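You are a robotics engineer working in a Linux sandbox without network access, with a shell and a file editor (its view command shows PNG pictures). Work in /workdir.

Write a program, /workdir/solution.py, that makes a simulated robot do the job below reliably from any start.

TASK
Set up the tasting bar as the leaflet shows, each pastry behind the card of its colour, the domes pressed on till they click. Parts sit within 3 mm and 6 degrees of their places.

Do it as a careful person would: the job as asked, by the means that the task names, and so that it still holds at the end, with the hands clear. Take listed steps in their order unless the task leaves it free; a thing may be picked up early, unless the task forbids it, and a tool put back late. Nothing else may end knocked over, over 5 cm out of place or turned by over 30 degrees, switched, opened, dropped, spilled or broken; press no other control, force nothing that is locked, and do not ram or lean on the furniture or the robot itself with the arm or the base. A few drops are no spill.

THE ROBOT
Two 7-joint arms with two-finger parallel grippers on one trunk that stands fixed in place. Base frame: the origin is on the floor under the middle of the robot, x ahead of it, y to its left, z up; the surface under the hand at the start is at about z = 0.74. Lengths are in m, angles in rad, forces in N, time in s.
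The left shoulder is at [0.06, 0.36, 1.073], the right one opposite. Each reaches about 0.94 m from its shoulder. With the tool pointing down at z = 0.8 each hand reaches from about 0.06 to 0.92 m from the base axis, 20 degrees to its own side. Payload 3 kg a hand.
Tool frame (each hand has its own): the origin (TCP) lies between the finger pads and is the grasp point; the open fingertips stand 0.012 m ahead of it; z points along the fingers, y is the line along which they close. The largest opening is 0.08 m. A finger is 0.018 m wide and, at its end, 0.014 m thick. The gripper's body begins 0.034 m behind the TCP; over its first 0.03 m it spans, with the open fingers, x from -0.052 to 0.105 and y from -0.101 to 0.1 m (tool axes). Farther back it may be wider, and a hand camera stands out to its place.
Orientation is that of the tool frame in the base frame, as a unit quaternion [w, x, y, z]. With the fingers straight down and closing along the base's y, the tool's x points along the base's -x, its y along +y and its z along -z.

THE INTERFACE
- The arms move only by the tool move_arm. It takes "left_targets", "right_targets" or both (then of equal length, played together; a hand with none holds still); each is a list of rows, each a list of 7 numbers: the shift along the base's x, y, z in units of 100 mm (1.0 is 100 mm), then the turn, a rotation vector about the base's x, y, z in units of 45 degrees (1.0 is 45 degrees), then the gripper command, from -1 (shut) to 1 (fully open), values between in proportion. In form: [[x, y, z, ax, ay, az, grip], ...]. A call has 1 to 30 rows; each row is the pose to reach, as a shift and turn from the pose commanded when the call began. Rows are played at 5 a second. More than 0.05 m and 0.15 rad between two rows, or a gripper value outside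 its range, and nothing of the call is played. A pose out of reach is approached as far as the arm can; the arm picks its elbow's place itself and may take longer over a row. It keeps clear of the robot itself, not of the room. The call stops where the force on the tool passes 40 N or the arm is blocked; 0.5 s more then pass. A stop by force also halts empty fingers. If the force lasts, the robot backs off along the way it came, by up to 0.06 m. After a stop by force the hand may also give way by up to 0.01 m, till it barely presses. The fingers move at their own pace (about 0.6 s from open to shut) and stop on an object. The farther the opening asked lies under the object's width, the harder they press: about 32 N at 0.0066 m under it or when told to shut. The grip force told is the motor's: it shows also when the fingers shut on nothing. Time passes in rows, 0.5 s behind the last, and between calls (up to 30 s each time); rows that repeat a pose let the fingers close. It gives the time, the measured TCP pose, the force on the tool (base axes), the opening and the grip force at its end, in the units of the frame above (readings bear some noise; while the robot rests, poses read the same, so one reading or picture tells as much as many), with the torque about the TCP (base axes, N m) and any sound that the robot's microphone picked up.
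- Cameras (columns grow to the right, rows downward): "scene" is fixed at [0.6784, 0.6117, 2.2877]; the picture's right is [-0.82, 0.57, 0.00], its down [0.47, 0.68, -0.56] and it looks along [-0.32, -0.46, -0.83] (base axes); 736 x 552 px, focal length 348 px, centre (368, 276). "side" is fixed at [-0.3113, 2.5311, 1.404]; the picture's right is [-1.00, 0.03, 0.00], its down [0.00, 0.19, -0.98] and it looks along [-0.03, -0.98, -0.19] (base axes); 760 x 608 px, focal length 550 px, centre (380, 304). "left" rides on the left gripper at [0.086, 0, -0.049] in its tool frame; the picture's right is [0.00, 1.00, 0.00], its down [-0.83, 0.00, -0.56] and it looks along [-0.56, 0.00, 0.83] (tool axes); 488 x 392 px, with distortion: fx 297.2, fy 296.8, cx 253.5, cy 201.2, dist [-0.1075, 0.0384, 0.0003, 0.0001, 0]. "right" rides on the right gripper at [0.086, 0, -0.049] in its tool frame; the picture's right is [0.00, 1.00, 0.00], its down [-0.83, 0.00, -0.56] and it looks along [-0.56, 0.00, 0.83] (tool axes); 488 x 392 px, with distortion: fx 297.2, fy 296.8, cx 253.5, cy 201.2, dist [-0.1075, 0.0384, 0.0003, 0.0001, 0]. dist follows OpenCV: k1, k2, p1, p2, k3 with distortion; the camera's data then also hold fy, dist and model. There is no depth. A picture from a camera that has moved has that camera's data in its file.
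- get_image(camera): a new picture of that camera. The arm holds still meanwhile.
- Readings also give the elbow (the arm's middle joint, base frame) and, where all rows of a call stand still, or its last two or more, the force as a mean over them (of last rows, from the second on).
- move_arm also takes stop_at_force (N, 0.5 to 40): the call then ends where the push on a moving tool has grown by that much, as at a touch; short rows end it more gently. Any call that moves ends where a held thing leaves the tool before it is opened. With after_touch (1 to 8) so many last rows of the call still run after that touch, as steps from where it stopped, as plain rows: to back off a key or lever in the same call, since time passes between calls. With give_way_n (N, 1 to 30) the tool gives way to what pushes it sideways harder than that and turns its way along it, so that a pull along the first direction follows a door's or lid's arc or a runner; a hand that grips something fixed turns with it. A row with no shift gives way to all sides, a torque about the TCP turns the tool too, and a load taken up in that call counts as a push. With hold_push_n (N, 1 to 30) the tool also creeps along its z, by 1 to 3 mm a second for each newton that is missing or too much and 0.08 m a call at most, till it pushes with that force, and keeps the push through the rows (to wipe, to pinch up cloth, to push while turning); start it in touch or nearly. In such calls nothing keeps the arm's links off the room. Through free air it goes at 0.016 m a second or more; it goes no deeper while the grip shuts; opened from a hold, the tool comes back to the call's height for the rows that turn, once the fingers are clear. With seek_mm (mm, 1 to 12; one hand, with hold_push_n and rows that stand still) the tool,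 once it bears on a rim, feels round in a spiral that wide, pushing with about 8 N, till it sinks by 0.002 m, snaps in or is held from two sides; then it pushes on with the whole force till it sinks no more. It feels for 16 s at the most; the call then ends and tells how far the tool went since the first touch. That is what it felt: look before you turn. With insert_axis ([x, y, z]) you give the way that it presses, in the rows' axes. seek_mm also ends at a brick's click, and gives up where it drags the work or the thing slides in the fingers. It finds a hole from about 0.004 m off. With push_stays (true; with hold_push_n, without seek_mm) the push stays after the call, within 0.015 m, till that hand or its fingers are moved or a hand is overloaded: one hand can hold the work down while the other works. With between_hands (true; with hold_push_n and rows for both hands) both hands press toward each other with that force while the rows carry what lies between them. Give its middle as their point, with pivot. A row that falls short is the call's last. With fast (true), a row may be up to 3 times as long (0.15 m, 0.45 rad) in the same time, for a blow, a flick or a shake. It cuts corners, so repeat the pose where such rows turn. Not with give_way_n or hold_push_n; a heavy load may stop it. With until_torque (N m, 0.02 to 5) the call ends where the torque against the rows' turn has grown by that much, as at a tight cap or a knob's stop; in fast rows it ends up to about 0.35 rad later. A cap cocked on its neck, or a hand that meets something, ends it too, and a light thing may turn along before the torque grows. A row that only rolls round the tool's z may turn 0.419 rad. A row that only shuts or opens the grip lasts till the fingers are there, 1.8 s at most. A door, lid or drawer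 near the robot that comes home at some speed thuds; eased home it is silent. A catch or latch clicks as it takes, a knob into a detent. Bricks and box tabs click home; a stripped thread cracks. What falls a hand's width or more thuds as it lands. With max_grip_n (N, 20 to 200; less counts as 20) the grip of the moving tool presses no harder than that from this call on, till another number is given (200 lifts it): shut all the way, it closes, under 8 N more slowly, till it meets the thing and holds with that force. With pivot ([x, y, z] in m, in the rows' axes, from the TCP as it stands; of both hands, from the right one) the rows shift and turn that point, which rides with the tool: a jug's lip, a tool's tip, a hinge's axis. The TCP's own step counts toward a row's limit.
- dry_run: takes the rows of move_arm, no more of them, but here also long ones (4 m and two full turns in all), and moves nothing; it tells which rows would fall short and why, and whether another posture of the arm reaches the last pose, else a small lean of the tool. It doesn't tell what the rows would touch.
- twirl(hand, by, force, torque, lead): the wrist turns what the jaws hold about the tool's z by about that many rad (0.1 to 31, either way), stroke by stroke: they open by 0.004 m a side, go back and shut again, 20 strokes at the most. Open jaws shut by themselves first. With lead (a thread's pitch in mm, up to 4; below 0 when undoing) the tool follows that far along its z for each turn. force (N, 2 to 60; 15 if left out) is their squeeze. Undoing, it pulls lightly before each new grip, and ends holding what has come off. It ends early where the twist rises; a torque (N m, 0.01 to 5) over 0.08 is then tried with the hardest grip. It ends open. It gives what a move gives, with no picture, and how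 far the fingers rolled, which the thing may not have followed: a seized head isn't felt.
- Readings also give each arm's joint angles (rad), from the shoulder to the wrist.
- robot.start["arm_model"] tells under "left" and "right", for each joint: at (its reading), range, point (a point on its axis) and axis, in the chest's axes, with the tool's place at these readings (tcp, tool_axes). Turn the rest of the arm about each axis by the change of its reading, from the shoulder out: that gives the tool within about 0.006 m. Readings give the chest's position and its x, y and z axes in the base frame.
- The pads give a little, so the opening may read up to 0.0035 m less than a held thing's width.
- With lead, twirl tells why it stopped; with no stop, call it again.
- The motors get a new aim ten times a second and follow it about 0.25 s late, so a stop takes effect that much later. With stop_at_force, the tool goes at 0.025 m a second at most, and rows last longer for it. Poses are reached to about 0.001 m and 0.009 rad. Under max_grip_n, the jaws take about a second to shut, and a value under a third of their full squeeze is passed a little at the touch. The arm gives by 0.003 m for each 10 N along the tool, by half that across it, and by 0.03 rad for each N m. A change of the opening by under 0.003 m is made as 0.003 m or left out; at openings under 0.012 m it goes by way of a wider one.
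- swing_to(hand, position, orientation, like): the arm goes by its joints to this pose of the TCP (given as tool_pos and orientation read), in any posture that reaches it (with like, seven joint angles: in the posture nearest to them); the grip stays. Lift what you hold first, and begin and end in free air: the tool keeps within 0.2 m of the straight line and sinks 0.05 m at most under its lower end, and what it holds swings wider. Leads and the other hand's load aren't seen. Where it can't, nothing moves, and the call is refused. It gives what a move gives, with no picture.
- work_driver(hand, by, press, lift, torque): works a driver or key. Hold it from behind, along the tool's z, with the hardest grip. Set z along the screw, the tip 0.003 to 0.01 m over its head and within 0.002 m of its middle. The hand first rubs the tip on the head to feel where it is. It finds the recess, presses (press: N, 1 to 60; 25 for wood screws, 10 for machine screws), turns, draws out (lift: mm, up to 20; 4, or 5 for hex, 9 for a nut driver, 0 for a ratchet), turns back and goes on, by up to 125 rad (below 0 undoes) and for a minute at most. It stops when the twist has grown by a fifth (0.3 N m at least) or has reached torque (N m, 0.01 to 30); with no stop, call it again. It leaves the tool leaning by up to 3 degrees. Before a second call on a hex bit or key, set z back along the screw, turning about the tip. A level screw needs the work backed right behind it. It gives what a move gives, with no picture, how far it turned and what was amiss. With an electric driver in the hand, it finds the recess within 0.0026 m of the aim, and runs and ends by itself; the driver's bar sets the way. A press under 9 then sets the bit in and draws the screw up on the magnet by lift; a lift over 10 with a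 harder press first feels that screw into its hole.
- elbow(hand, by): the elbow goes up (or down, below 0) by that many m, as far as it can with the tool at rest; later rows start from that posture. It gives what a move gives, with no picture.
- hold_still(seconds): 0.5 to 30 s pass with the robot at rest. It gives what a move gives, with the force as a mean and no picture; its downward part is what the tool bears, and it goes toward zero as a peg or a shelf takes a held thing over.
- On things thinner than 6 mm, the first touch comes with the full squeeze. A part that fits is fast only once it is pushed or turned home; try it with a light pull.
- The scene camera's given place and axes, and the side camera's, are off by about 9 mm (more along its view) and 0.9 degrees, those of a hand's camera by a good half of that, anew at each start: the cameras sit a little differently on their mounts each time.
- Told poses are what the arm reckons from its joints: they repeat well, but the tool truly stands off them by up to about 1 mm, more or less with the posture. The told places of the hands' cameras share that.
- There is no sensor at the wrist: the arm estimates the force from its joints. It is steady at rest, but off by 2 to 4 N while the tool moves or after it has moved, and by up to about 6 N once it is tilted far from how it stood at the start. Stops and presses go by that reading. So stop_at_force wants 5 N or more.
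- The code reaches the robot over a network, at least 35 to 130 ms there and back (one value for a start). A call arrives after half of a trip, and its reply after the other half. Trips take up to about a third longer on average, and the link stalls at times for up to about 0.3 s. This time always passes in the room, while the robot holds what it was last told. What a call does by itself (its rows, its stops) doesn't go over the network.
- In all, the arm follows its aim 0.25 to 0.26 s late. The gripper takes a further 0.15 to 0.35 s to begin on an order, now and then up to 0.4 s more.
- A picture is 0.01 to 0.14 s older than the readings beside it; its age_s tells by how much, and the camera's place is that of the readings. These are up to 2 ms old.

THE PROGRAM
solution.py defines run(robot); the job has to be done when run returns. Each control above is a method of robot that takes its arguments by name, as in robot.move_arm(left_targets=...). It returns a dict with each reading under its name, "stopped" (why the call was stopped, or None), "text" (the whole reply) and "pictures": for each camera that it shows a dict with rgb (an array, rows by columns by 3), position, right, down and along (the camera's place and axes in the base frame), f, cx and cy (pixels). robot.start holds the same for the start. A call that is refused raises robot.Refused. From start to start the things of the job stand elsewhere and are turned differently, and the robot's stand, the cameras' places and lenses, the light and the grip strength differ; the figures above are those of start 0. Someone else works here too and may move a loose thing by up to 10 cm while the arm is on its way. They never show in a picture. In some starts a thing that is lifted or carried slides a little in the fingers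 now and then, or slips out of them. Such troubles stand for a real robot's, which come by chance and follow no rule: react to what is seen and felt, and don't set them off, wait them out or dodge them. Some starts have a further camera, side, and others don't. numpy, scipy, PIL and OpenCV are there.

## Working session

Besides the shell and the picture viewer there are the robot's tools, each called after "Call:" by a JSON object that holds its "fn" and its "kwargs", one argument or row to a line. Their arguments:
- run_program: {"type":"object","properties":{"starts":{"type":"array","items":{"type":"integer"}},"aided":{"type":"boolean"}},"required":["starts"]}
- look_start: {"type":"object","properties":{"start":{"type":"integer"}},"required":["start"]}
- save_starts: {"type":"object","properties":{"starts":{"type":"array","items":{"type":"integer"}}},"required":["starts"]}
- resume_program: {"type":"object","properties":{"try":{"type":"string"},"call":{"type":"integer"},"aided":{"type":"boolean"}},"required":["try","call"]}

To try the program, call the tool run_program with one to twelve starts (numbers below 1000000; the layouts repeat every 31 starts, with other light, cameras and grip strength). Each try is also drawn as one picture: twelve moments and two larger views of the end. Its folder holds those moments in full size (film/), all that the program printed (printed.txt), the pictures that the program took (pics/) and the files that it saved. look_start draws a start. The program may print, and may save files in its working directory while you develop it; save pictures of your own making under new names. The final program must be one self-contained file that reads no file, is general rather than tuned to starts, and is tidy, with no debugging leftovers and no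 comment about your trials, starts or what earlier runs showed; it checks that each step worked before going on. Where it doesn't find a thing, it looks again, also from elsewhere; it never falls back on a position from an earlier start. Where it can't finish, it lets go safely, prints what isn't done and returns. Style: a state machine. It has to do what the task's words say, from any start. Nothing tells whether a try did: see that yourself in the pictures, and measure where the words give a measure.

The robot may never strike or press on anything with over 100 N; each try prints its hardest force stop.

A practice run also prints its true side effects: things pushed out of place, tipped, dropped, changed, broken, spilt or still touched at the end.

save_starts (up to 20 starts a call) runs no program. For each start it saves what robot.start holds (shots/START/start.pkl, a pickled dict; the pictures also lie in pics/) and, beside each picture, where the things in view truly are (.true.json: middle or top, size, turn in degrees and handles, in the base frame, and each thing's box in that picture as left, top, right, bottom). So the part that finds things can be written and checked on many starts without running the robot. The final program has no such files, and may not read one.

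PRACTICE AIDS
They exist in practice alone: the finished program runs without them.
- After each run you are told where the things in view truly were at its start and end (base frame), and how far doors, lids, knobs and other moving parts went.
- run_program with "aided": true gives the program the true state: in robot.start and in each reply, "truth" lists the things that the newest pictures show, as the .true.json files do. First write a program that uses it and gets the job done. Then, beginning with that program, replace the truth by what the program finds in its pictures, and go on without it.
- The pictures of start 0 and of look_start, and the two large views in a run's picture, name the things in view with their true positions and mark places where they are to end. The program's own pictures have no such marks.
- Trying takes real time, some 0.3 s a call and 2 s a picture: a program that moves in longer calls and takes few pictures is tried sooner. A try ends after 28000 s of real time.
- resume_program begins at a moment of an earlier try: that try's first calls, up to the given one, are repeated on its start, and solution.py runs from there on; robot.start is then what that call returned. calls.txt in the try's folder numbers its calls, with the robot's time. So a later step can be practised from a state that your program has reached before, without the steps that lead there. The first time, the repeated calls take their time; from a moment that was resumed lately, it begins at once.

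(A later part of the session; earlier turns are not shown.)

```bash
cd /workdir && ls -la . dev dev/src && wc -l dev/src/*
```

```text
.:
total 52
drwxr-xr-x  9 agent agent 4096 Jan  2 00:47 .
drwxr-xr-x 22 root  root  4096 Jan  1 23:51 ..
drwxr-xr-x  2 agent agent 4096 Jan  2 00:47 __pycache__
drwxr-xr-x  3 agent agent 4096 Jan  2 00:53 dev
drwxr-xr-x  2 agent agent 4096 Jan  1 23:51 pics
drwxr-xr-x 19 agent agent 4096 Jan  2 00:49 runs
drwxr-xr-x 33 agent agent 4096 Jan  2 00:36 shots
-rw-r--r--  1 agent agent 8333 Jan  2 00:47 solution.py
drwxr-xr-x  3 agent agent 4096 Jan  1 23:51 start0
drwxr-xr-x  2 agent agent 4096 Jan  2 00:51 tmp

dev:
total 60
drwxr-xr-x 3 agent agent 4096 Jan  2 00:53 .
drwxr-xr-x 9 agent agent 4096 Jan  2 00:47 ..
-rw-r--r-- 1 agent agent 3361 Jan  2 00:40 ba.py
-rw-r--r-- 1 agent agent 1646 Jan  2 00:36 base.py
-rwxr-xr-x 1 agent agent  256 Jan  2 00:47 build.sh
-rw-r--r-- 1 agent agent  635 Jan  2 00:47 exp_survey.py
-rw-r--r-- 1 agent agent 5480 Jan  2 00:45 geo.py
-rw-r--r-- 1 agent agent  612 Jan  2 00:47 logger.py
-rw-r--r-- 1 agent agent 2585 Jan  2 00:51 runs.py
-rw-r--r-- 1 agent agent  914 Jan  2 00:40 sheet.py
drwxr-xr-x 2 agent agent 4096 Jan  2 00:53 src
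-rw-r--r-- 1 agent agent  837 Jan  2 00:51 t_cal.py
-rw-r--r-- 1 agent agent 1129 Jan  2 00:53 t_find.py
-rw-r--r-- 1 agent agent 2762 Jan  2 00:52 t_pad.py

dev/src:
total 56
drwxr-xr-x 2 agent agent 4096 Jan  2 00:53 .
drwxr-xr-x 3 agent agent 4096 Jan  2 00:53 ..
-rw-r--r-- 1 agent agent 1017 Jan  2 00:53 00_head.py
-rw-r--r-- 1 agent agent  421 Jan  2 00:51 02_parts.py
-rw-r--r-- 1 agent agent 3053 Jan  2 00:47 05_arm.py
-rw-r--r-- 1 agent agent 6187 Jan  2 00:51 10_view.py
-rw-r--r-- 1 agent agent 8568 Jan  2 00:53 15_edges.py
-rw-r--r-- 1 agent agent 5271 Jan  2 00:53 20_board.py
-rw-r--r-- 1 agent agent 5324 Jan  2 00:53 25_looks.py
   38 dev/src/00_head.py
   13 dev/src/02_parts.py
   74 dev/src/05_arm.py
  123 dev/src/10_view.py
  173 dev/src/15_edges.py
  105 dev/src/20_board.py
  151 dev/src/25_looks.py
  677 total
```

```bash
cd /workdir && cat dev/src/00_head.py dev/src/02_parts.py dev/src/05_arm.py dev/src/10_view.py
```

```text
import math
from collections import namedtuple

import cv2
import numpy as np
from scipy.optimize import least_squares
from scipy.spatial.transform import Rotation

DEG = math.pi / 180
UP = np.array([0.0, 0.0, 1.0])
TOOL_DOWN = np.diag([-1.0, 1.0, -1.0])


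def unit(v):
    v = np.asarray(v, float)
    return v / np.maximum(np.linalg.norm(v, axis=-1, keepdims=True), 1e-12)


def turn_z(angle):
    c, s = math.cos(angle), math.sin(angle)
    return np.array([[c, -s, 0.0], [s, c, 0.0], [0.0, 0.0, 1.0]])


def wrap(angle, period=2 * math.pi):
    return (angle + period / 2) % period - period / 2


def pose_at(point, yaw, pitch=0.0, roll=0.0):
    """A tool pose. Yaw counts whole turns; pitch leans the tool about its closing axis, camera side up."""
    return np.array([point[0], point[1], point[2], yaw, pitch, roll], float)


def tool_axes(pose):
    return Rotation.from_euler('ZYX', np.asarray(pose)[..., 3:]).as_matrix() @ TOOL_DOWN


def shifted(pose, shift):
    return np.r_[pose[:3] + shift, pose[3:]]


# ---------------------------------------------------------------- the parts (metres)

TABLE_Z = 0.74
WORK_X, WORK_Y = (0.22, 1.02), (-0.74, 0.78)

# The board's x runs from left to right as its front shows it, its y from the front to the back.
BOARD_HALF, BOARD_TOP = (0.2, 0.0725), 0.03
WELL_X, WELL_Y = (-0.145, -0.067, 0.011, 0.089), -0.0005
SLOT_Y = -0.0525
POT_WELL_X = 0.165
HOLE_X, HOLE_Y = (-0.1, 0.1), 0.0545


# ---------------------------------------------------------------- the arms

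class Arm:
    """One arm with its gripper and its hand camera."""

    def __init__(self, link, name):
        self.link, self.name = link, name
        self.side = 1.0 if name == 'left' else -1.0
        start = link.robot.start
        self.shoulder = np.array(start['chest position']) + np.array(start['arm_model'][name]['point'][0])
        self.asked_opening = 0.08
        self.yaw = 0.0

    def read(self, what):
        return np.array(self.link.readings[self.name + '_' + what], float)

    @property
    def axes(self):
        w, x, y, z = self.read('orientation')
        return Rotation.from_quat([x, y, z, w]).as_matrix()

    @property
    def pose(self):
        yaw, pitch, roll = Rotation.from_matrix(self.axes @ TOOL_DOWN).as_euler('ZYX')
        return pose_at(self.read('tool_pos'), self.yaw + wrap(yaw - self.yaw), pitch, roll)

    def rows_to(self, poses):
        grip = float(np.clip(self.asked_opening / 0.04 - 1, -1, 1))
        poses = np.asarray(poses)
        shifts = (poses[:, :3] - self.read('tool_pos')) * 10
        turns = Rotation.from_matrix(tool_axes(poses) @ self.axes.T).as_rotvec() / (45 * DEG)
        return [[*map(float, shift), *map(float, turn), grip] for shift, turn in zip(shifts, turns)]

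    def play(self, poses, **options):
        reply = self.link.call('move_arm', **{self.name + '_targets': self.rows_to(poses)}, **options)
        headings = np.asarray(poses)[:, 3]
        now = Rotation.from_matrix(self.axes @ TOOL_DOWN).as_euler('ZYX')[0]
        self.yaw = headings[np.argmin(np.abs(wrap(headings - now)))]
        return reply['stopped']

    def move(self, *waypoints, speed=0.2, rest=1, **options):
        """Goes through the waypoints in straight lines. Returns why it stopped early, or None."""
        poses = spaced([self.pose, *waypoints], speed / 5, 0.13 * min(1.0, speed / 0.15))
        poses += [poses[-1]] * rest
        for part in np.array_split(np.array(poses), math.ceil(len(poses) / 22)):
            stopped = self.play(part, **options)
            if stopped:
                return stopped
        return None


def spaced(waypoints, shift_step, turn_step):
    """Poses along the waypoints, at most one step apart, with a soft start and stop on each leg."""
    poses = []
    for a, b in zip(waypoints, waypoints[1:]):
        steps = max(np.linalg.norm(b[:3] - a[:3]) / shift_step, np.linalg.norm(b[3:] - a[3:]) / turn_step)
        weights = np.ones(1) if steps < 0.5 else np.r_[0.5, np.ones(math.ceil(steps - 1 + 1e-9)), 0.5]
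        poses += [a + (b - a) * t for t in np.cumsum(weights) / weights.sum()]
    return poses


class Link:
    """The connection to the robot; keeps the newest readings."""

    def __init__(self, robot):
        self.robot, self.readings = robot, robot.start

    def call(self, control, **arguments):
        reply = getattr(self.robot, control)(**arguments)
        if 'left_tool_pos' in reply:
            self.readings = reply
        return reply


# ---------------------------------------------------------------- pictures

class Camera:
    """What is known about a hand camera: its told seat in the tool, the correction to it, its colour cast."""

    def __init__(self, picture, tool_place, tool_frame):
        self.seat = tool_frame.T @ (np.array(picture['position']) - tool_place)
        self.seat_axes = tool_frame.T @ told_axes(picture)
        self.correction = np.zeros(6)
        self.table_tint = None


def told_axes(picture):
    u, _, vt = np.linalg.svd(np.array([picture['right'], picture['down'], picture['along']], float).T)
    return u @ vt


class View:
    """One picture of a hand camera, with its colours scaled so that the table top is (1, 1, 1)."""

    def __init__(self, picture, camera, opening):
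        self.camera, self.opening = camera, opening
        self.told_place, self.told_axes = np.array(picture['position'], float), told_axes(picture)
        self.tool_frame = self.told_axes @ camera.seat_axes.T
        self.tool_place = self.told_place - self.tool_frame @ camera.seat
        self.focal = np.array([picture['f'], picture.get('fy', picture['f'])])
        self.centre = np.array([picture['cx'], picture['cy']])
        self.dist = np.array(picture.get('dist', np.zeros(5)), float)
        self.clear = np.ones(picture['rgb'].shape[:2], np.uint8)
        self.update()
        rgb = cv2.GaussianBlur(picture['rgb'].astype(np.float32), (0, 0), 0.6) + 4.0
        self.colour = rgb / self.table_colour(rgb)
        log = np.log(cv2.GaussianBlur(self.colour, (0, 0), 0.7))
        self.light, self.red, self.yellow = log.mean(axis=2), log[..., 0] - log[..., 1], log[..., 1] - log[..., 2]

    def update(self, correction=None):
        """Applies the camera's correction (a shift and a turn in its own axes)."""
        trial = correction is not None
        correction = correction if trial else self.camera.correction
        self.place = self.told_place + self.told_axes @ correction[:3]
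        self.axes = self.told_axes @ Rotation.from_rotvec(correction[3:]).as_matrix()
        if not trial:
            self.clear[:] = 1
            for side in (1, -1):
                for piece in finger_pieces(side, self.opening):
                    self.hide(self.from_tool(piece))

    def table_colour(self, rgb):
        x, y = np.meshgrid(np.arange(*WORK_X, 0.005), np.arange(*WORK_Y, 0.005))
        pixels = self.project(np.stack([x, y, 0 * x + TABLE_Z], -1))
        seen = np.log(sample(rgb, np.vstack([pixels[self.sees(pixels)], self.centre])))
        tints = -np.diff(seen, axis=1)
        tint = np.median(tints, axis=0) if self.camera.table_tint is None else self.camera.table_tint
        level = np.median(seen[:, 1])
        for radius in ((0.15, 0.08, 0.05) if self.camera.table_tint is None else (0.04,)):
            near = np.linalg.norm(tints - tint, axis=1) < radius
            if near.sum() > 0.1 * len(near):
                tint, level = np.median(tints[near], axis=0), np.median(seen[near, 1])
        if self.camera.table_tint is None:
            self.camera.table_tint = tint
        return np.exp(level + np.array([tint[0], 0, -tint[1]])).astype(np.float32)

    def from_tool(self, points):
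        return np.asarray(points) @ self.tool_frame.T + self.tool_place

    def hide(self, corners, margin=3):
        """Leaves out what lies behind the convex body with these corners."""
        hull = cv2.convexHull(np.clip(self.project(corners), -2000, 2000).round().astype(np.int32))
        cv2.fillConvexPoly(self.clear, hull, 0)
        cv2.polylines(self.clear, [hull], True, 0, 2 * margin + 1)

    def project(self, points):
        """Pixels of points; those behind the camera or far off its axis land outside the picture."""
        q = (np.asarray(points, float) - self.place) @ self.axes
        depth = np.maximum(q[..., 2], 1e-4)
        x, y = np.clip(q[..., 0] / depth, -9, 9), np.clip(q[..., 1] / depth, -9, 9)
        r2 = np.minimum(x * x + y * y, 2.5)
        k1, k2, p1, p2, k3 = self.dist
        gain = 1 + r2 * (k1 + r2 * (k2 + r2 * k3))
        xy = np.stack([x * gain + 2 * p1 * x * y + p2 * (r2 + 2 * x * x),
                       y * gain + p1 * (r2 + 2 * y * y) + 2 * p2 * x * y], -1)
        return xy * self.focal + self.centre

    def rays(self, pixels):
        k = np.array([[self.focal[0], 0, self.centre[0]], [0, self.focal[1], self.centre[1]], [0, 0, 1]])
        n = cv2.undistortPointsIter(np.asarray(pixels, float).reshape(-1, 1, 2), k, self.dist, None, None,
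                                    (cv2.TERM_CRITERIA_COUNT, 15, 0)).reshape(-1, 2)
        return unit(np.c_[n, np.ones(len(n))] @ self.axes.T)

    def on_level(self, pixels, z):
        d = self.rays(pixels)
        return self.place + d * ((z - self.place[2]) / np.minimum(d[:, 2], -1e-3))[:, None]

    def inside(self, pixels, margin=2.0):
        rows, columns = self.clear.shape
        return np.all((pixels > margin) & (pixels < np.array([columns, rows]) - 1 - margin), axis=-1)

    def sees(self, pixels, margin=2.0):
        """Which pixels lie in the picture and clear of the fingers and of what they hold."""
        return self.inside(pixels, margin) & (sample(self.clear, pixels) > 0)


def sample(image, pixels):
    """The image's values at any array of pixels."""
    flat = np.asarray(pixels, np.float32).reshape(-1, 2)
    padded = np.pad(flat, ((0, 256 - len(flat) % 256), (0, 0))).reshape(-1, 256, 2)
    out = cv2.remap(image, padded, None, cv2.INTER_LINEAR, borderMode=cv2.BORDER_REPLICATE)
    return out.reshape((-1,) + image.shape[2:])[:len(flat)].reshape(pixels.shape[:-1] + image.shape[2:])


def corners(x, y, z):
    return np.array([[a, b, c] for a in x for b in y for c in z], float)


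def finger_pieces(side, opening):
    """A finger as two convex pieces, in the tool frame."""
    inner = opening / 2
    tip = corners((-0.009, 0.0095), (inner, inner + 0.0145), (-0.007, 0.0095))
    shank = np.vstack([corners((-0.009, 0.0105), (inner + 0.007, inner + 0.016), (-0.007,)),
                       corners((-0.011, 0.011), (inner + 0.010, inner + 0.028), (-0.030,))])
    return [piece * [1, side, 1] for piece in (tip, shank)]
```

```bash
cd /workdir && cat dev/src/15_edges.py dev/src/20_board.py
```

```text
# ---------------------------------------------------------------- fitting outlines to pictures
# An outline is an array with a row per edge point: place, outward normal, tangent, and the mix of
# (red, green, blue) that rises outward across the edge. A body's pose is x, y, z, yaw, and two leans.

LIGHTER = np.array([1, 1, 1]) / 3


def edge_line(a, b, normal, count, mix):
    a, b = np.array(a, float), np.array(b, float)
    places = a + (b - a) * np.linspace(0, 1, count)[:, None]
    return np.hstack([places, np.tile(np.r_[normal, unit(b - a), mix], (count, 1))])


def edge_ring(centre, radius, count, mix):
    angle = np.arange(count) * 2 * math.pi / count
    out = np.c_[np.cos(angle), np.sin(angle), 0 * angle]
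    return np.hstack([np.array(centre) + radius * out, out, np.cross(UP, out), np.tile(mix, (count, 1))])


def revolved(profile, count=32):
    """The corner points of a round body, from (radius, height) pairs."""
    return np.vstack([edge_ring((0, 0, z), radius, count, LIGHTER)[:, :3] for radius, z in profile])


def silhouette(points, eye, count, mix):
    """The outline of the convex body with these corner points, as seen from the eye."""
    look = unit(points.mean(axis=0) - eye)
    right = unit(np.cross(look, (0.3, 0.1, 1.0)))
    flat = (points - eye) @ np.c_[right, np.cross(look, right)] / ((points - eye) @ look)[:, None]
    order = cv2.convexHull((flat * 1000).astype(np.float32), returnPoints=False).ravel()
    order = np.r_[order, order[0]]
    run = np.r_[0, np.cumsum(np.linalg.norm(np.diff(flat[order], axis=0), axis=1))]
    at = np.interp((np.arange(count) + 0.5) / count * run[-1], run, np.arange(len(run)))
    a, b = points[order[at.astype(int)]], points[order[at.astype(int) + 1]]
    places = a + (b - a) * (at % 1)[:, None]
    normals = unit(np.cross(b - a, places - eye))
    normals *= np.sign(np.sum(normals * (places - points.mean(axis=0)), axis=1))[:, None]
    return np.hstack([places, normals, unit(np.cross(places - eye, normals)), np.tile(mix, (count, 1))])


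def facing(outline, eye):
    """How far each edge's normal points toward the eye, from -1 to 1."""
    return np.sum(unit(eye - outline[:, :3]) * outline[:, 3:6], axis=1)


def body_axes(pose):
    return Rotation.from_rotvec([pose[4], pose[5], 0]).as_matrix() @ turn_z(pose[3])


def body_pose(place, yaw=0.0):
    return np.array([place[0], place[1], place[2], yaw, 0.0, 0.0])


def to_base(pose, points):
    return np.asarray(points, float) @ body_axes(pose).T + pose[:3]


def to_body(pose, points):
    return (np.asarray(points, float) - pose[:3]) @ body_axes(pose)


class Match:
    """The edges of a picture that lie within `reach` pixels of an outline."""

    def __init__(self, view, outline, axes, origin, reach, colour=None, least=0.03):
        points = outline[:, :3] @ axes.T + origin
        pixels = view.project(points)
        along = unit(view.project(points + outline[:, 6:9] @ axes.T * 1e-4) - pixels)
        across = np.c_[-along[:, 1], along[:, 0]]
        outward = view.project(points + outline[:, 3:6] @ axes.T * 1e-4) - pixels
        across *= np.where(np.sum(outward * across, axis=1) < 0, -1, 1)[:, None]
        offsets = np.arange(-reach - 1, reach + 1.01, 0.5)
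        scan = pixels[:, None] + offsets[:, None] * across[:, None]
        image = view.colour if colour is None else colour
        profile = sum(sample(image, scan + k * along[:, None]) for k in (-1, 0, 1)) / 3
        level = np.sum(profile * outline[:, None, 9:], axis=2) / (0.15 + profile.mean(axis=(1, 2)))[:, None]
        slope = level[:, 2:] - level[:, :-2]
        peak, row = 1 + np.argmax(slope[:, 1:-1], axis=1), np.arange(len(outline))
        before, top, after = slope[row, peak - 1], slope[row, peak], slope[row, peak + 1]
        fine = np.clip(0.5 * (before - after) / np.minimum(before - 2 * top + after, -1e-9), -1, 1)
        found = pixels + (offsets[peak + 1] + 0.5 * fine)[:, None] * across
        visible = view.sees if colour is None else view.inside
        seen = visible(pixels) & visible(found)
        good = seen & (top > least) & (top >= before) & (top >= after)
        self.view, self.seen = view, int(seen.sum())
        self.points, self.found, self.across = outline[good, :3], found[good], across[good]

    def misses(self, axes, origin):
        return np.sum((self.view.project(self.points @ axes.T + origin) - self.found) * self.across, axis=1)


def solve(misses, start, slack, scale):
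    """Robust least squares over the unknowns with some slack; the slack also ties them to their start."""
    free = np.flatnonzero(slack)

    def filled(x):
        full = np.array(start, float)
        full[free] += x * slack[free]
        return full

    def residuals(x):
        e = misses(filled(x))
        return np.r_[np.sign(e) * scale * np.sqrt(np.log1p((e / scale) ** 2)), x]

    return filled(least_squares(residuals, np.zeros(len(free)), method='lm', max_nfev=40 * (len(free) + 1)).x)


def fit_body(views, shape, pose, slack, reaches=(8, 4, 2), least=0.03):
    """Fits a body to the views. Returns its pose, the share of its visible outline that fits, and that count."""
    pose, slack = np.array(pose, float), np.array(slack, float)
    for reach in reaches:
        matches = [Match(view, shape(to_body(pose, view.place)), body_axes(pose), pose[:3], reach, least=least)
                   for view in views]

        def misses(trial):
            axes = body_axes(trial)
            return np.concatenate([match.misses(axes, trial[:3]) for match in matches])

        pose = solve(misses, pose, slack, max(0.6, reach / 4))
    fitting = int(np.sum(np.abs(misses(pose)) < 1.0))
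    return pose, fitting / max(1, sum(match.seen for match in matches)), fitting


# ---------------------------------------------------------------- spotting things by their colour
# A patch is a rounded rectangle at some height that a colour test fills, with a rim round it that it leaves empty.

Patch = namedtuple('Patch', 'test height half radius rim')


def level_map(views, test, grid, z):
    """On the level z: 1 where the views pass the test, -1 where they fail it, 0 where none sees the place."""
    points = np.dstack([*grid, np.full(grid[0].shape, z)])
    total, weights = np.zeros(grid[0].shape), np.zeros(grid[0].shape)
    for view in views:
        distance2 = np.sum((points - view.place) ** 2, axis=2)
        near = distance2 < 0.7 ** 2
        pixels = view.project(points[near])
        weight = view.sees(pixels) / distance2[near] ** 2
        total[near] += weight * (2 * sample(test(view).astype(np.float32), pixels) - 1)
        weights[near] += weight
    return (total / np.maximum(weights, 1e-9)).astype(np.float32)


def spot(views, patches, level, window, step, yaw_step, least, most):
    """Coarse poses of up to `most` bodies that stand on the level, best first; window is (centre, half width)."""
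    spans = [WORK_X, WORK_Y] if window is None else [(c - window[1], c + window[1]) for c in window[0][:2]]
    grid = np.meshgrid(*[np.arange(*span, step) for span in spans], indexing='ij')
    maps = [level_map(views, patch.test, grid, level + patch.height) for patch in patches]
    yaws = np.arange(0, math.pi, yaw_step) if yaw_step else [0.0]
    best, best_yaw = np.full(grid[0].shape, -1.0), np.zeros(grid[0].shape)
    for yaw in yaws:
        scores = []
        for patch, evidence in zip(patches, maps):
            n = int((math.hypot(*patch.half) + patch.radius + patch.rim) / step) + 1
            gx, gy = np.meshgrid(*[np.arange(-n, n + 1) * step] * 2, indexing='ij')
            c, s = math.cos(yaw), math.sin(yaw)
            beyond = np.hypot(np.maximum(np.abs(c * gx + s * gy) - patch.half[0], 0),
                              np.maximum(np.abs(c * gy - s * gx) - patch.half[1], 0)) - patch.radius
            core, rim = beyond <= 0, (beyond > 0) & (beyond < patch.rim)
            kernel = (core / core.sum() - rim / rim.sum()) / 2
            scores.append(cv2.filter2D(evidence, -1, kernel, borderType=cv2.BORDER_CONSTANT))
        score = (np.min(scores, axis=0) * 3 + np.mean(scores, axis=0)) / 4
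        best_yaw[score > best] = yaw
        best = np.maximum(best, score)
    found = []
    apart = max(0.03, max(patch.half[0] for patch in patches))
    while len(found) < most and best.max() > least:
        at = np.unravel_index(np.argmax(best), best.shape)
        found.append(body_pose((grid[0][at], grid[1][at], level), best_yaw[at]))
        best[np.hypot(grid[0] - grid[0][at], grid[1] - grid[1][at]) < apart] = -1
    return found


# ---------------------------------------------------------------- the board and the cameras' calibration

OFF_BOARD = np.array([-1.0, 0.0, 1.0])
PAD_FRONT, PAD_THICK, PAD_TIP, PAD_ROOT = 0.009, 0.009, 0.0088, -0.0062


def board_rim(eye):
    """The top edges of the board that stand against the table."""
    (x, y), z = BOARD_HALF, BOARD_TOP
    rim = np.vstack([edge_line((-x + 0.005, s * y, z), (x - 0.005, s * y, z), (0, s, 0), 50, OFF_BOARD) for s in (1, -1)]
                    + [edge_line((s * x, -y + 0.005, z), (s * x, y - 0.005, z), (s, 0, 0), 30, OFF_BOARD) for s in (1, -1)])
    return rim[facing(rim, eye) < -0.01]


def board_outline(eye):
    z = BOARD_TOP - 0.0008
    cuts = [edge_ring((POT_WELL_X, WELL_Y, z), 0.0178, 24, LIGHTER)]
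    cuts += [edge_ring((x, HOLE_Y, z), 0.005, 12, LIGHTER) for x in HOLE_X]
    for x in WELL_X:
        cuts.append(edge_ring((x, WELL_Y, z), 0.027, 24, LIGHTER))
        for s in (1, -1):
            y = SLOT_Y + s * 0.002
            cuts.append(edge_line((x - 0.022, y, z), (x + 0.022, y, z), (0, s, 0), 8, LIGHTER))
            cuts.append(edge_line((x + s * 0.0255, SLOT_Y - 0.0005, z), (x + s * 0.0255, SLOT_Y + 0.0005, z),
                                  (s, 0, 0), 3, LIGHTER))
    cuts = np.vstack(cuts)
    return np.vstack([board_rim(eye), cuts[np.abs(facing(cuts, eye)) < unit(eye - cuts[:, :3])[:, 2]]])


def pad_outline(opening):
    """The edges of the two black finger pads, in the tool frame."""
    lines = []
    for s in (1, -1):
        inner, outer = s * opening / 2, s * (opening / 2 + PAD_THICK)
        lines += [
            edge_line((PAD_FRONT, outer, PAD_ROOT + 0.002), (PAD_FRONT, outer, PAD_TIP - 0.002), (0, s, 0), 12, LIGHTER),
            edge_line((PAD_FRONT, inner + s * 0.001, PAD_TIP), (PAD_FRONT, outer - s * 0.002, PAD_TIP), (0, 0, 1), 10, LIGHTER),
            edge_line((-PAD_FRONT, inner + s * 0.001, PAD_ROOT), (-PAD_FRONT, inner + s * 0.005, PAD_ROOT), (0, 0, -1), 8, LIGHTER),
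            edge_line((-PAD_FRONT, inner, PAD_ROOT + 0.001), (-PAD_FRONT, inner, PAD_ROOT + 0.004), (0, -s, 0), 6, LIGHTER)]
    return np.vstack(lines)


def find_pads(views):
    """The shift of the camera that puts the pads where a coarse search finds them in the views' mean."""
    view = views[0]
    light = cv2.GaussianBlur(np.log(np.mean([v.colour.mean(axis=2) for v in views], axis=0)), (0, 0), 1.5)
    outline = pad_outline(view.opening)
    step = np.arange(-0.018, 0.0181, 0.0015)
    shifts = corners(step, step, 1.5 * step)
    view.update(np.zeros(6))
    sides = [view.from_tool(outline[:, :3] + s * 0.0018 * outline[:, 3:6]) for s in (1, -1)]
    outer, inner = [sample(light, view.project(p - (shifts @ view.told_axes.T)[:, None])) for p in sides]
    return shifts[np.argmax(np.clip(outer - inner, -0.5, 0.8).mean(axis=1))]


def is_board(view):
    return (view.red > 0.16) & (view.yellow > 0.03) & (view.red + view.yellow > 0.3)


def spot_board(views, table):
    """A coarse pose of the board, its front told from its back by the dark slots; None if it isn't seen."""
    found = spot(views, [Patch(is_board, BOARD_TOP, BOARD_HALF, 0, 0.02)], table, None, 0.004, 2 * DEG, 0.3, 1)
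    if not found:
        return None
    pose = fit_body(views, board_rim, found[0], (0.02, 0.02, 0, 0.1, 0, 0), (10, 5))[0]
    slots = corners(np.add.outer(WELL_X, np.linspace(-0.02, 0.02, 9)).ravel(), [SLOT_Y], [BOARD_TOP])
    across = np.linspace(-0.008, 0.008, 17)[:, None, None] * np.array([0, 1, 0])

    def slot_depth(trial):
        depth = 0.0
        for view in views:
            pixels = view.project(to_base(trial, slots + across))
            light = sample(view.light, pixels)
            depth += np.sum((np.median(light, axis=0) - light.min(axis=0))[view.sees(pixels).all(axis=0)])
        return depth

    return max((pose + [0, 0, 0, turn, 0, 0] for turn in (0, math.pi)), key=slot_depth)


def calibrate(views, board):
    """Corrects one camera's seat from its finger pads and the board. Returns the board's pose and the fit's share."""
    camera, first = views[0].camera, views[0]
    mean = np.mean([view.colour for view in views], axis=0)
    unknowns = np.r_[camera.correction, board]
    slack = np.array([0.02, 0.02, 0.02, 0.03, 0.03, 0.03, 0.05, 0.05, 0.02, 0.1, 0, 0])
    for reach in (10, 5, 3, 2):
        board, shape = unknowns[6:], board_rim if reach > 3 else board_outline
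        pads = Match(first, pad_outline(first.opening), first.tool_frame, first.tool_place, max(3, reach * 0.6), mean)
        matches = [Match(view, shape(to_body(board, view.place)), body_axes(board), board[:3], reach) for view in views]

        def misses(trial):
            for view in views:
                view.update(trial[:6])
            axes = body_axes(trial[6:])
            return np.concatenate([match.misses(axes, trial[6:9]) for match in matches]
                                  + [pads.misses(first.tool_frame, first.tool_place)] * 3)

        unknowns = solve(misses, unknowns, slack, max(0.6, reach / 4))
        share = np.sum(np.abs(misses(unknowns)) < 1.0) / (sum(match.seen for match in matches) + 3 * pads.seen)
        camera.correction = unknowns[:6]
        for view in views:
            view.update()
    return unknowns[6:], share
```

```bash
cd /workdir && cat dev/src/25_looks.py dev/runs.py dev/t_find.py dev/exp_survey.py dev/logger.py dev/build.sh dev/sheet.py
```

```text
# ---------------------------------------------------------------- what the parts look like
# Tints are (log red/green, log green/blue, log lightness) against the table top.

PASTRY_TINTS = {'green': (-0.35, 0.35, -0.29), 'yellow': (0.05, 0.51, 0.0),
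                'purple': (0.18, -0.58, -0.24), 'brown': (0.18, 0.07, -0.68)}
GLAZE_TINT = (0.22, 0.34, -0.27)
OFF_TEAL = np.array([1.0, -0.6, -0.4])


def tint_colour(tint):
    log = np.array([tint[0], 0.0, -tint[1]])
    return np.exp(log - log.mean() + tint[2])


def is_white(view):
    return (view.red < -0.035) & (view.yellow < -0.03) & (view.red > -0.2) & (view.light > -0.6)


def is_teal(view):
    return (view.red < -0.25) & (view.yellow < 0.08)


def is_black(view):
    return (view.light < -1.0) & (view.red < 0.1)


def is_brass(view):
    return (view.yellow > 0.25) & (view.red > -0.08) & (view.red < 0.15) & (view.light < -0.15)


def is_glaze(view):
    return (view.red > 0.13) & (view.yellow > 0.2) & (view.yellow < 0.5)


FLAVOUR_TESTS = {
    'green': lambda view: (view.red < -0.17) & (view.yellow > 0.15),
    'yellow': lambda view: (view.yellow > 0.42) & (np.abs(view.red - 0.04) < 0.12),
    'purple': lambda view: (view.yellow < -0.22) & (view.red > 0.0),
    'brown': lambda view: (view.red > 0.08) & (np.abs(view.yellow - 0.06) < 0.1) & (view.light < -0.45)}


class Part:
    """A loose part of the bar. Its pose is that of the middle of its underside."""
    name = ''
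    stands_at = 0.0         # height of its underside over the table where it is first found
    yaw_step = 0.0          # 0 for round parts

    def __init__(self, flavour=None):
        self.flavour = flavour
        self.pose = None

    def __str__(self):
        return f'{self.flavour} {self.name}' if self.flavour else self.name

    def find(self, views, level, window=None, most=1):
        """Poses of such parts in the views, best first."""
        found = []
        for pose in spot(views, self.patches(), level, window, 0.002, self.yaw_step, 0.2, most + 3):
            near = sorted((view for view in views if view.sees(view.project(pose[:3] + self.height * UP))),
                          key=lambda view: np.linalg.norm(view.place - pose[:3]))[:4]
            if near:
                pose, share, count = fit_body(near, self.outline, pose, (0.01, 0.01, 0, self.yaw_step, 0, 0))
                if count > 12:
                    found.append((share, pose))
        return sorted(found, key=lambda entry: -entry[0])


class Cup(Part):
    name, height = 'cup', 0.02

    def patches(self):
        return [Patch(is_white, 0.02, (0, 0), 0.026, 0.01)]

    def outline(self, eye):
        whiter = np.array([-0.3, 0.3, 1.0])
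        return np.vstack([edge_ring((0, 0, 0.0197), 0.026, 48, -whiter), edge_ring((0, 0, 0.0197), 0.0233, 48, whiter)])


class Pastry(Part):
    name, height, stands_at = 'pastry', 0.024, 0.004
    BODY = revolved([(0.018, 0), (0.02, 0.002), (0.02, 0.02), (0.016, 0.024)])

    def patches(self):
        dough = FLAVOUR_TESTS[self.flavour]
        return [Patch(is_glaze, 0.024, (0, 0), 0.008, 0.008),
                Patch(lambda view: dough(view) | is_glaze(view), 0.022, (0, 0), 0.019, 0.008),
                Patch(lambda view: ~dough(view), 0.024, (0, 0), 0.009, 0.008)]

    def outline(self, eye):
        dough = tint_colour(PASTRY_TINTS[self.flavour])
        return np.vstack([edge_ring((0, 0, 0.024), 0.009, 40, unit(dough - tint_colour(GLAZE_TINT))),
                          silhouette(self.BODY, eye, 40, unit(dough.mean() - dough))])


class Dome(Part):
    name, height = 'dome', 0.038
    KNOB = revolved([(0.008, 0.028), (0.008, 0.0365), (0.0065, 0.038)])

    def patches(self):
        return [Patch(is_teal, 0.033, (0, 0), 0.008, 0.008)]

    def outline(self, eye):
        return silhouette(self.KNOB, eye, 40, OFF_TEAL)


class Card(Part):
    name, height, stands_at, yaw_step = 'card', 0.036, 0.01, 10 * DEG
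    SHEET = corners((-0.025, 0.025), (-0.0015, 0.0015), (0, 0.036))

    def patches(self):
        return [Patch(FLAVOUR_TESTS[self.flavour], 0.029, (0.023, 0), 0.003, 0.012)]

    def outline(self, eye):
        mix = {'green': (1, -0.8, 0), 'yellow': (-0.3, -0.3, 1), 'purple': (0, 1, -0.8), 'brown': LIGHTER}[self.flavour]
        rim = silhouette(self.SHEET, eye, 80, np.array(mix))
        return rim[rim[:, 2] > 0.014]


class Pot(Part):
    name, height = 'toothpick pot', 0.064
    BODY = revolved([(0.016, 0), (0.017, 0.001), (0.017, 0.042)])

    def patches(self):
        return [Patch(is_brass, z, (0, 0), 0.016, 0.01) for z in (0.012, 0.03)]

    def outline(self, eye):
        return silhouette(self.BODY, eye, 60, np.array([0.0, -1.0, 1.0]))


class Rod(Part):
    name, height, stands_at = 'rod', 0.131, 0.008
    SHAFT = revolved([(0.008, 0.012), (0.008, 0.117)])

    def patches(self):
        return [Patch(is_black, z, (0, 0), 0.007, 0.008) for z in (0.03, 0.065, 0.1)]

    def outline(self, eye):
        return silhouette(self.SHAFT, eye, 90, LIGHTER)


class Sign(Part):
    name, height, yaw_step = 'sign', 0.045, 4 * DEG
    BLOCK = corners((-0.12, 0.12), (-0.009, 0.009), (0, 0.045))

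    def patches(self):
        return [Patch(is_teal, 0.04, (0.12, 0.009), 0, 0.015)]

    def outline(self, eye):
        return silhouette(self.BLOCK, eye, 200, OFF_TEAL)
import pickle,cv2,numpy as np,glob,os,sys,json
sys.path.insert(0,'/workdir/dev')
from sheet import sheet
def lib():
    g={}
    exec(compile(''.join(open(f).read() for f in sorted(glob.glob('/workdir/dev/src/*.py'))),'/workdir/tmp/lib.py','exec'),g)
    open('/workdir/tmp/lib.py','w').write(''.join(open(f).read() for f in sorted(glob.glob('/workdir/dev/src/*.py'))))
    return g
def log(run,rgb=True):
    d=run if '/' in run else f'/workdir/runs/{run}'; o=[]
    fs=iter(sorted([f for f in glob.glob(d+'/pics/*.png') if not os.path.basename(f).startswith('000')],key=lambda f:int(os.path.basename(f).split('_')[0])))
    with open(d+'/log.pkl','rb') as f:
        while True:
            try: n,name,kw,r=pickle.load(f)
            except EOFError: break
            if rgb:
                for c,p in r['pictures'].items():
                    fn=f'{d}/pics/000_{c}.png' if name=='start' else (next(fs) if name=='get_image' else '')
                    if os.path.exists(fn): p['rgb']=cv2.imread(fn)[:,:,::-1].copy(); p['file']=os.path.basename(fn)
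            o.append((n,name,kw,r))
    return o
def pics(run):
    "list of (n, hand, picture, readings)"
    o=[];rd=None
    for n,name,kw,r in log(run):
        if 'left_tool_pos' in r: rd=r
        if name=='get_image': o.append((n,kw['camera'],r['pictures'][kw['camera']],rd))
    return o
def truth(start):
    th={}
    for f in glob.glob(f'/workdir/shots/{start%31}/pics/*.true.json'):
        for t in json.load(open(f))['things']: th[(t['name'],tuple(t['centre']))]=t
    return list(th.values())
if __name__=='__main__':
    run=sys.argv[1]; cols=int(sys.argv[2]); sc=float(sys.argv[3]); ns=[int(a) for a in sys.argv[4:]]
    fs=sorted(glob.glob(f'/workdir/runs/{run}/pics/*.png'),key=lambda f:int(os.path.basename(f).split('_')[0]))
    num=lambda f:int(os.path.basename(f).split('_')[0])
    if len(ns)==2 and ns[1]<0: fs=[f for f in fs if ns[0]<=num(f)<=-ns[1]]
    else: fs=[f for f in fs if (num(f) in ns if ns else num(f)>0)]
    sheet([cv2.imread(f) for f in fs],'/workdir/tmp/a.png',cols,sc,[os.path.basename(f)[:-4] for f in fs])
def survey(G,run,n=None):
    L=log(run); st=L[0][3]; cams={}; views={'left':[],'right':[]}
    for h in views:
        w,x,y,z=st[h+'_orientation']; cams[h]=G['Camera'](st['pictures'][h],np.array(st[h+'_tool_pos']),G['Rotation'].from_quat([x,y,z,w]).as_matrix())
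    for k,h,p,rd in pics(run)[:n]: views[h].append(G['View'](p,cams[h],rd[h+'_grip_width']))
    return cams,views
SURV=lambda: sorted(glob.glob('/workdir/runs/00[67]_start*'),key=lambda r:int(r.split('start')[1]))
import sys,time; sys.path.insert(0,'/workdir/dev')
from runs import *
G=lib(); globals().update(G)
cal=pickle.load(open('/workdir/tmp/cal.pkl','rb'))
F=['green','yellow','purple','brown']
kinds=[(Cup(),4,'cup')]+[(Pastry(f),1,f+' bak') for f in F]+[(Dome(),4,'dome')]+[(Card(f),1,f+' flav') for f in F]+[(Pot(),1,'pot'),(Rod(),2,'rod'),(Sign(),1,'tasting sign')]
kinds=[k for k in kinds if len(sys.argv)<2 or k[0].name.split()[-1] in sys.argv[1:]]
for run in SURV():
    s=int(run.split('start')[1]); t0=time.time(); cams,views=survey(G,run)
    for h in views:
        cams[h].correction=cal[s,h][0]
        for v in views[h]: v.update()
    vs=views['left']+views['right']; o=[]
    for k,n,tn in kinds:
        f=k.find(vs,.74+k.stands_at,None,n); T=[t for t in truth(s) if tn in t['name']]
        e=[min(np.linalg.norm(p[:2]-t['centre'][:2]) for t in T)*1000 if T else 0 for sh,p in f[:n]]
        o.append(f"{(k.flavour or '')[:1]}{k.name[:2]}{len(f[:n])} {max(e,default=-1):.0f} {min([a for a,_ in f[:n]],default=0)*100:.0f}/{max([a for a,_ in f[n:]],default=0)*100:.0f}")
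    print(s,*o,'%.0fs'%(time.time()-t0),sep='|')
def run(robot):
    link=Link(robot); arms=[Arm(link,'left'),Arm(link,'right')]
    park=lambda a: pose_at((0.42,0.48*a.side,1.12),0,15*DEG)
    for a in arms: a.move(park(a))
    for a in arms:
        s=a.side
        for p in [park(a),pose_at((.68,.42*s,1.12),0,5*DEG),pose_at((.66,.07*s,1.12),10*s*DEG,5*DEG),pose_at((.45,.08*s,1.12),0,15*DEG),
                  pose_at((.63,.08*s,1.03),-110*s*DEG,10*DEG),pose_at((.60,.0*s,1.0),45*s*DEG,10*DEG)]:
            st=a.move(p,rest=2); r=link.call('get_image',camera=a.name)
            if st or np.abs(a.pose-p)[:3].max()>0.002: print(st,np.round(a.pose-p,4))
        a.move(park(a))


import pickle as _pk
class _Logged:
    def __init__(s,robot):
        s._r=robot; s.start=robot.start; s.Refused=robot.Refused; s._f=open('log.pkl','wb'); s.n=0; s._put('start',{},robot.start)
    def _put(s,name,kw,r):
        r=dict(r); r['pictures']={c:{k:v for k,v in p.items() if k!='rgb'} for c,p in r.get('pictures',{}).items()}
        _pk.dump((s.n,name,kw,r),s._f); s._f.flush()
    def __getattr__(s,name):
        def f(**kw):
            r=getattr(s._r,name)(**kw); s.n+=1; s._put(name,kw,r); return r
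        return f
_run=run
def run(robot):
    global LOG
    LOG=_Logged(robot)
    _run(LOG)
#!/bin/bash
# build.sh [experiment.py] : src + experiment + logger ; build.sh final : src only
cd /workdir
if [ "$1" = final ]; then cat dev/src/*.py > solution.py; else cat dev/src/*.py $1 dev/logger.py > solution.py; fi
python3 -m py_compile solution.py
import sys,pickle,cv2,numpy as np,os
def load(run,n): return pickle.load(open(f'/workdir/runs/{run}/v_{n}.pkl','rb'))
def sheet(ims,out,cols=3,scale=1.0,labels=None):
    o=[]
    for i,im in enumerate(ims):
        im=cv2.resize(np.ascontiguousarray(im),None,fx=scale,fy=scale,interpolation=cv2.INTER_CUBIC if scale>=1 else cv2.INTER_AREA)
        if labels: cv2.putText(im,str(labels[i]),(4,18),0,0.6,(0,0,255),2)
        o.append(im)
    H=max(i.shape[0] for i in o); W=max(i.shape[1] for i in o)
    o=[cv2.copyMakeBorder(i,0,H-i.shape[0],0,W-i.shape[1],0) for i in o]
    while len(o)%cols: o.append(np.zeros_like(o[0]))
    cv2.imwrite(out,np.vstack([np.hstack(o[i:i+cols]) for i in range(0,len(o),cols)]))
if __name__=='__main__':
    run=sys.argv[1]; cols=int(sys.argv[2]); sc=float(sys.argv[3]); ns=sys.argv[4:]
    sheet([load(run,n)['pic']['rgb'][:,:,::-1] for n in ns],'/workdir/tmp/a.png',cols,sc,ns)
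```

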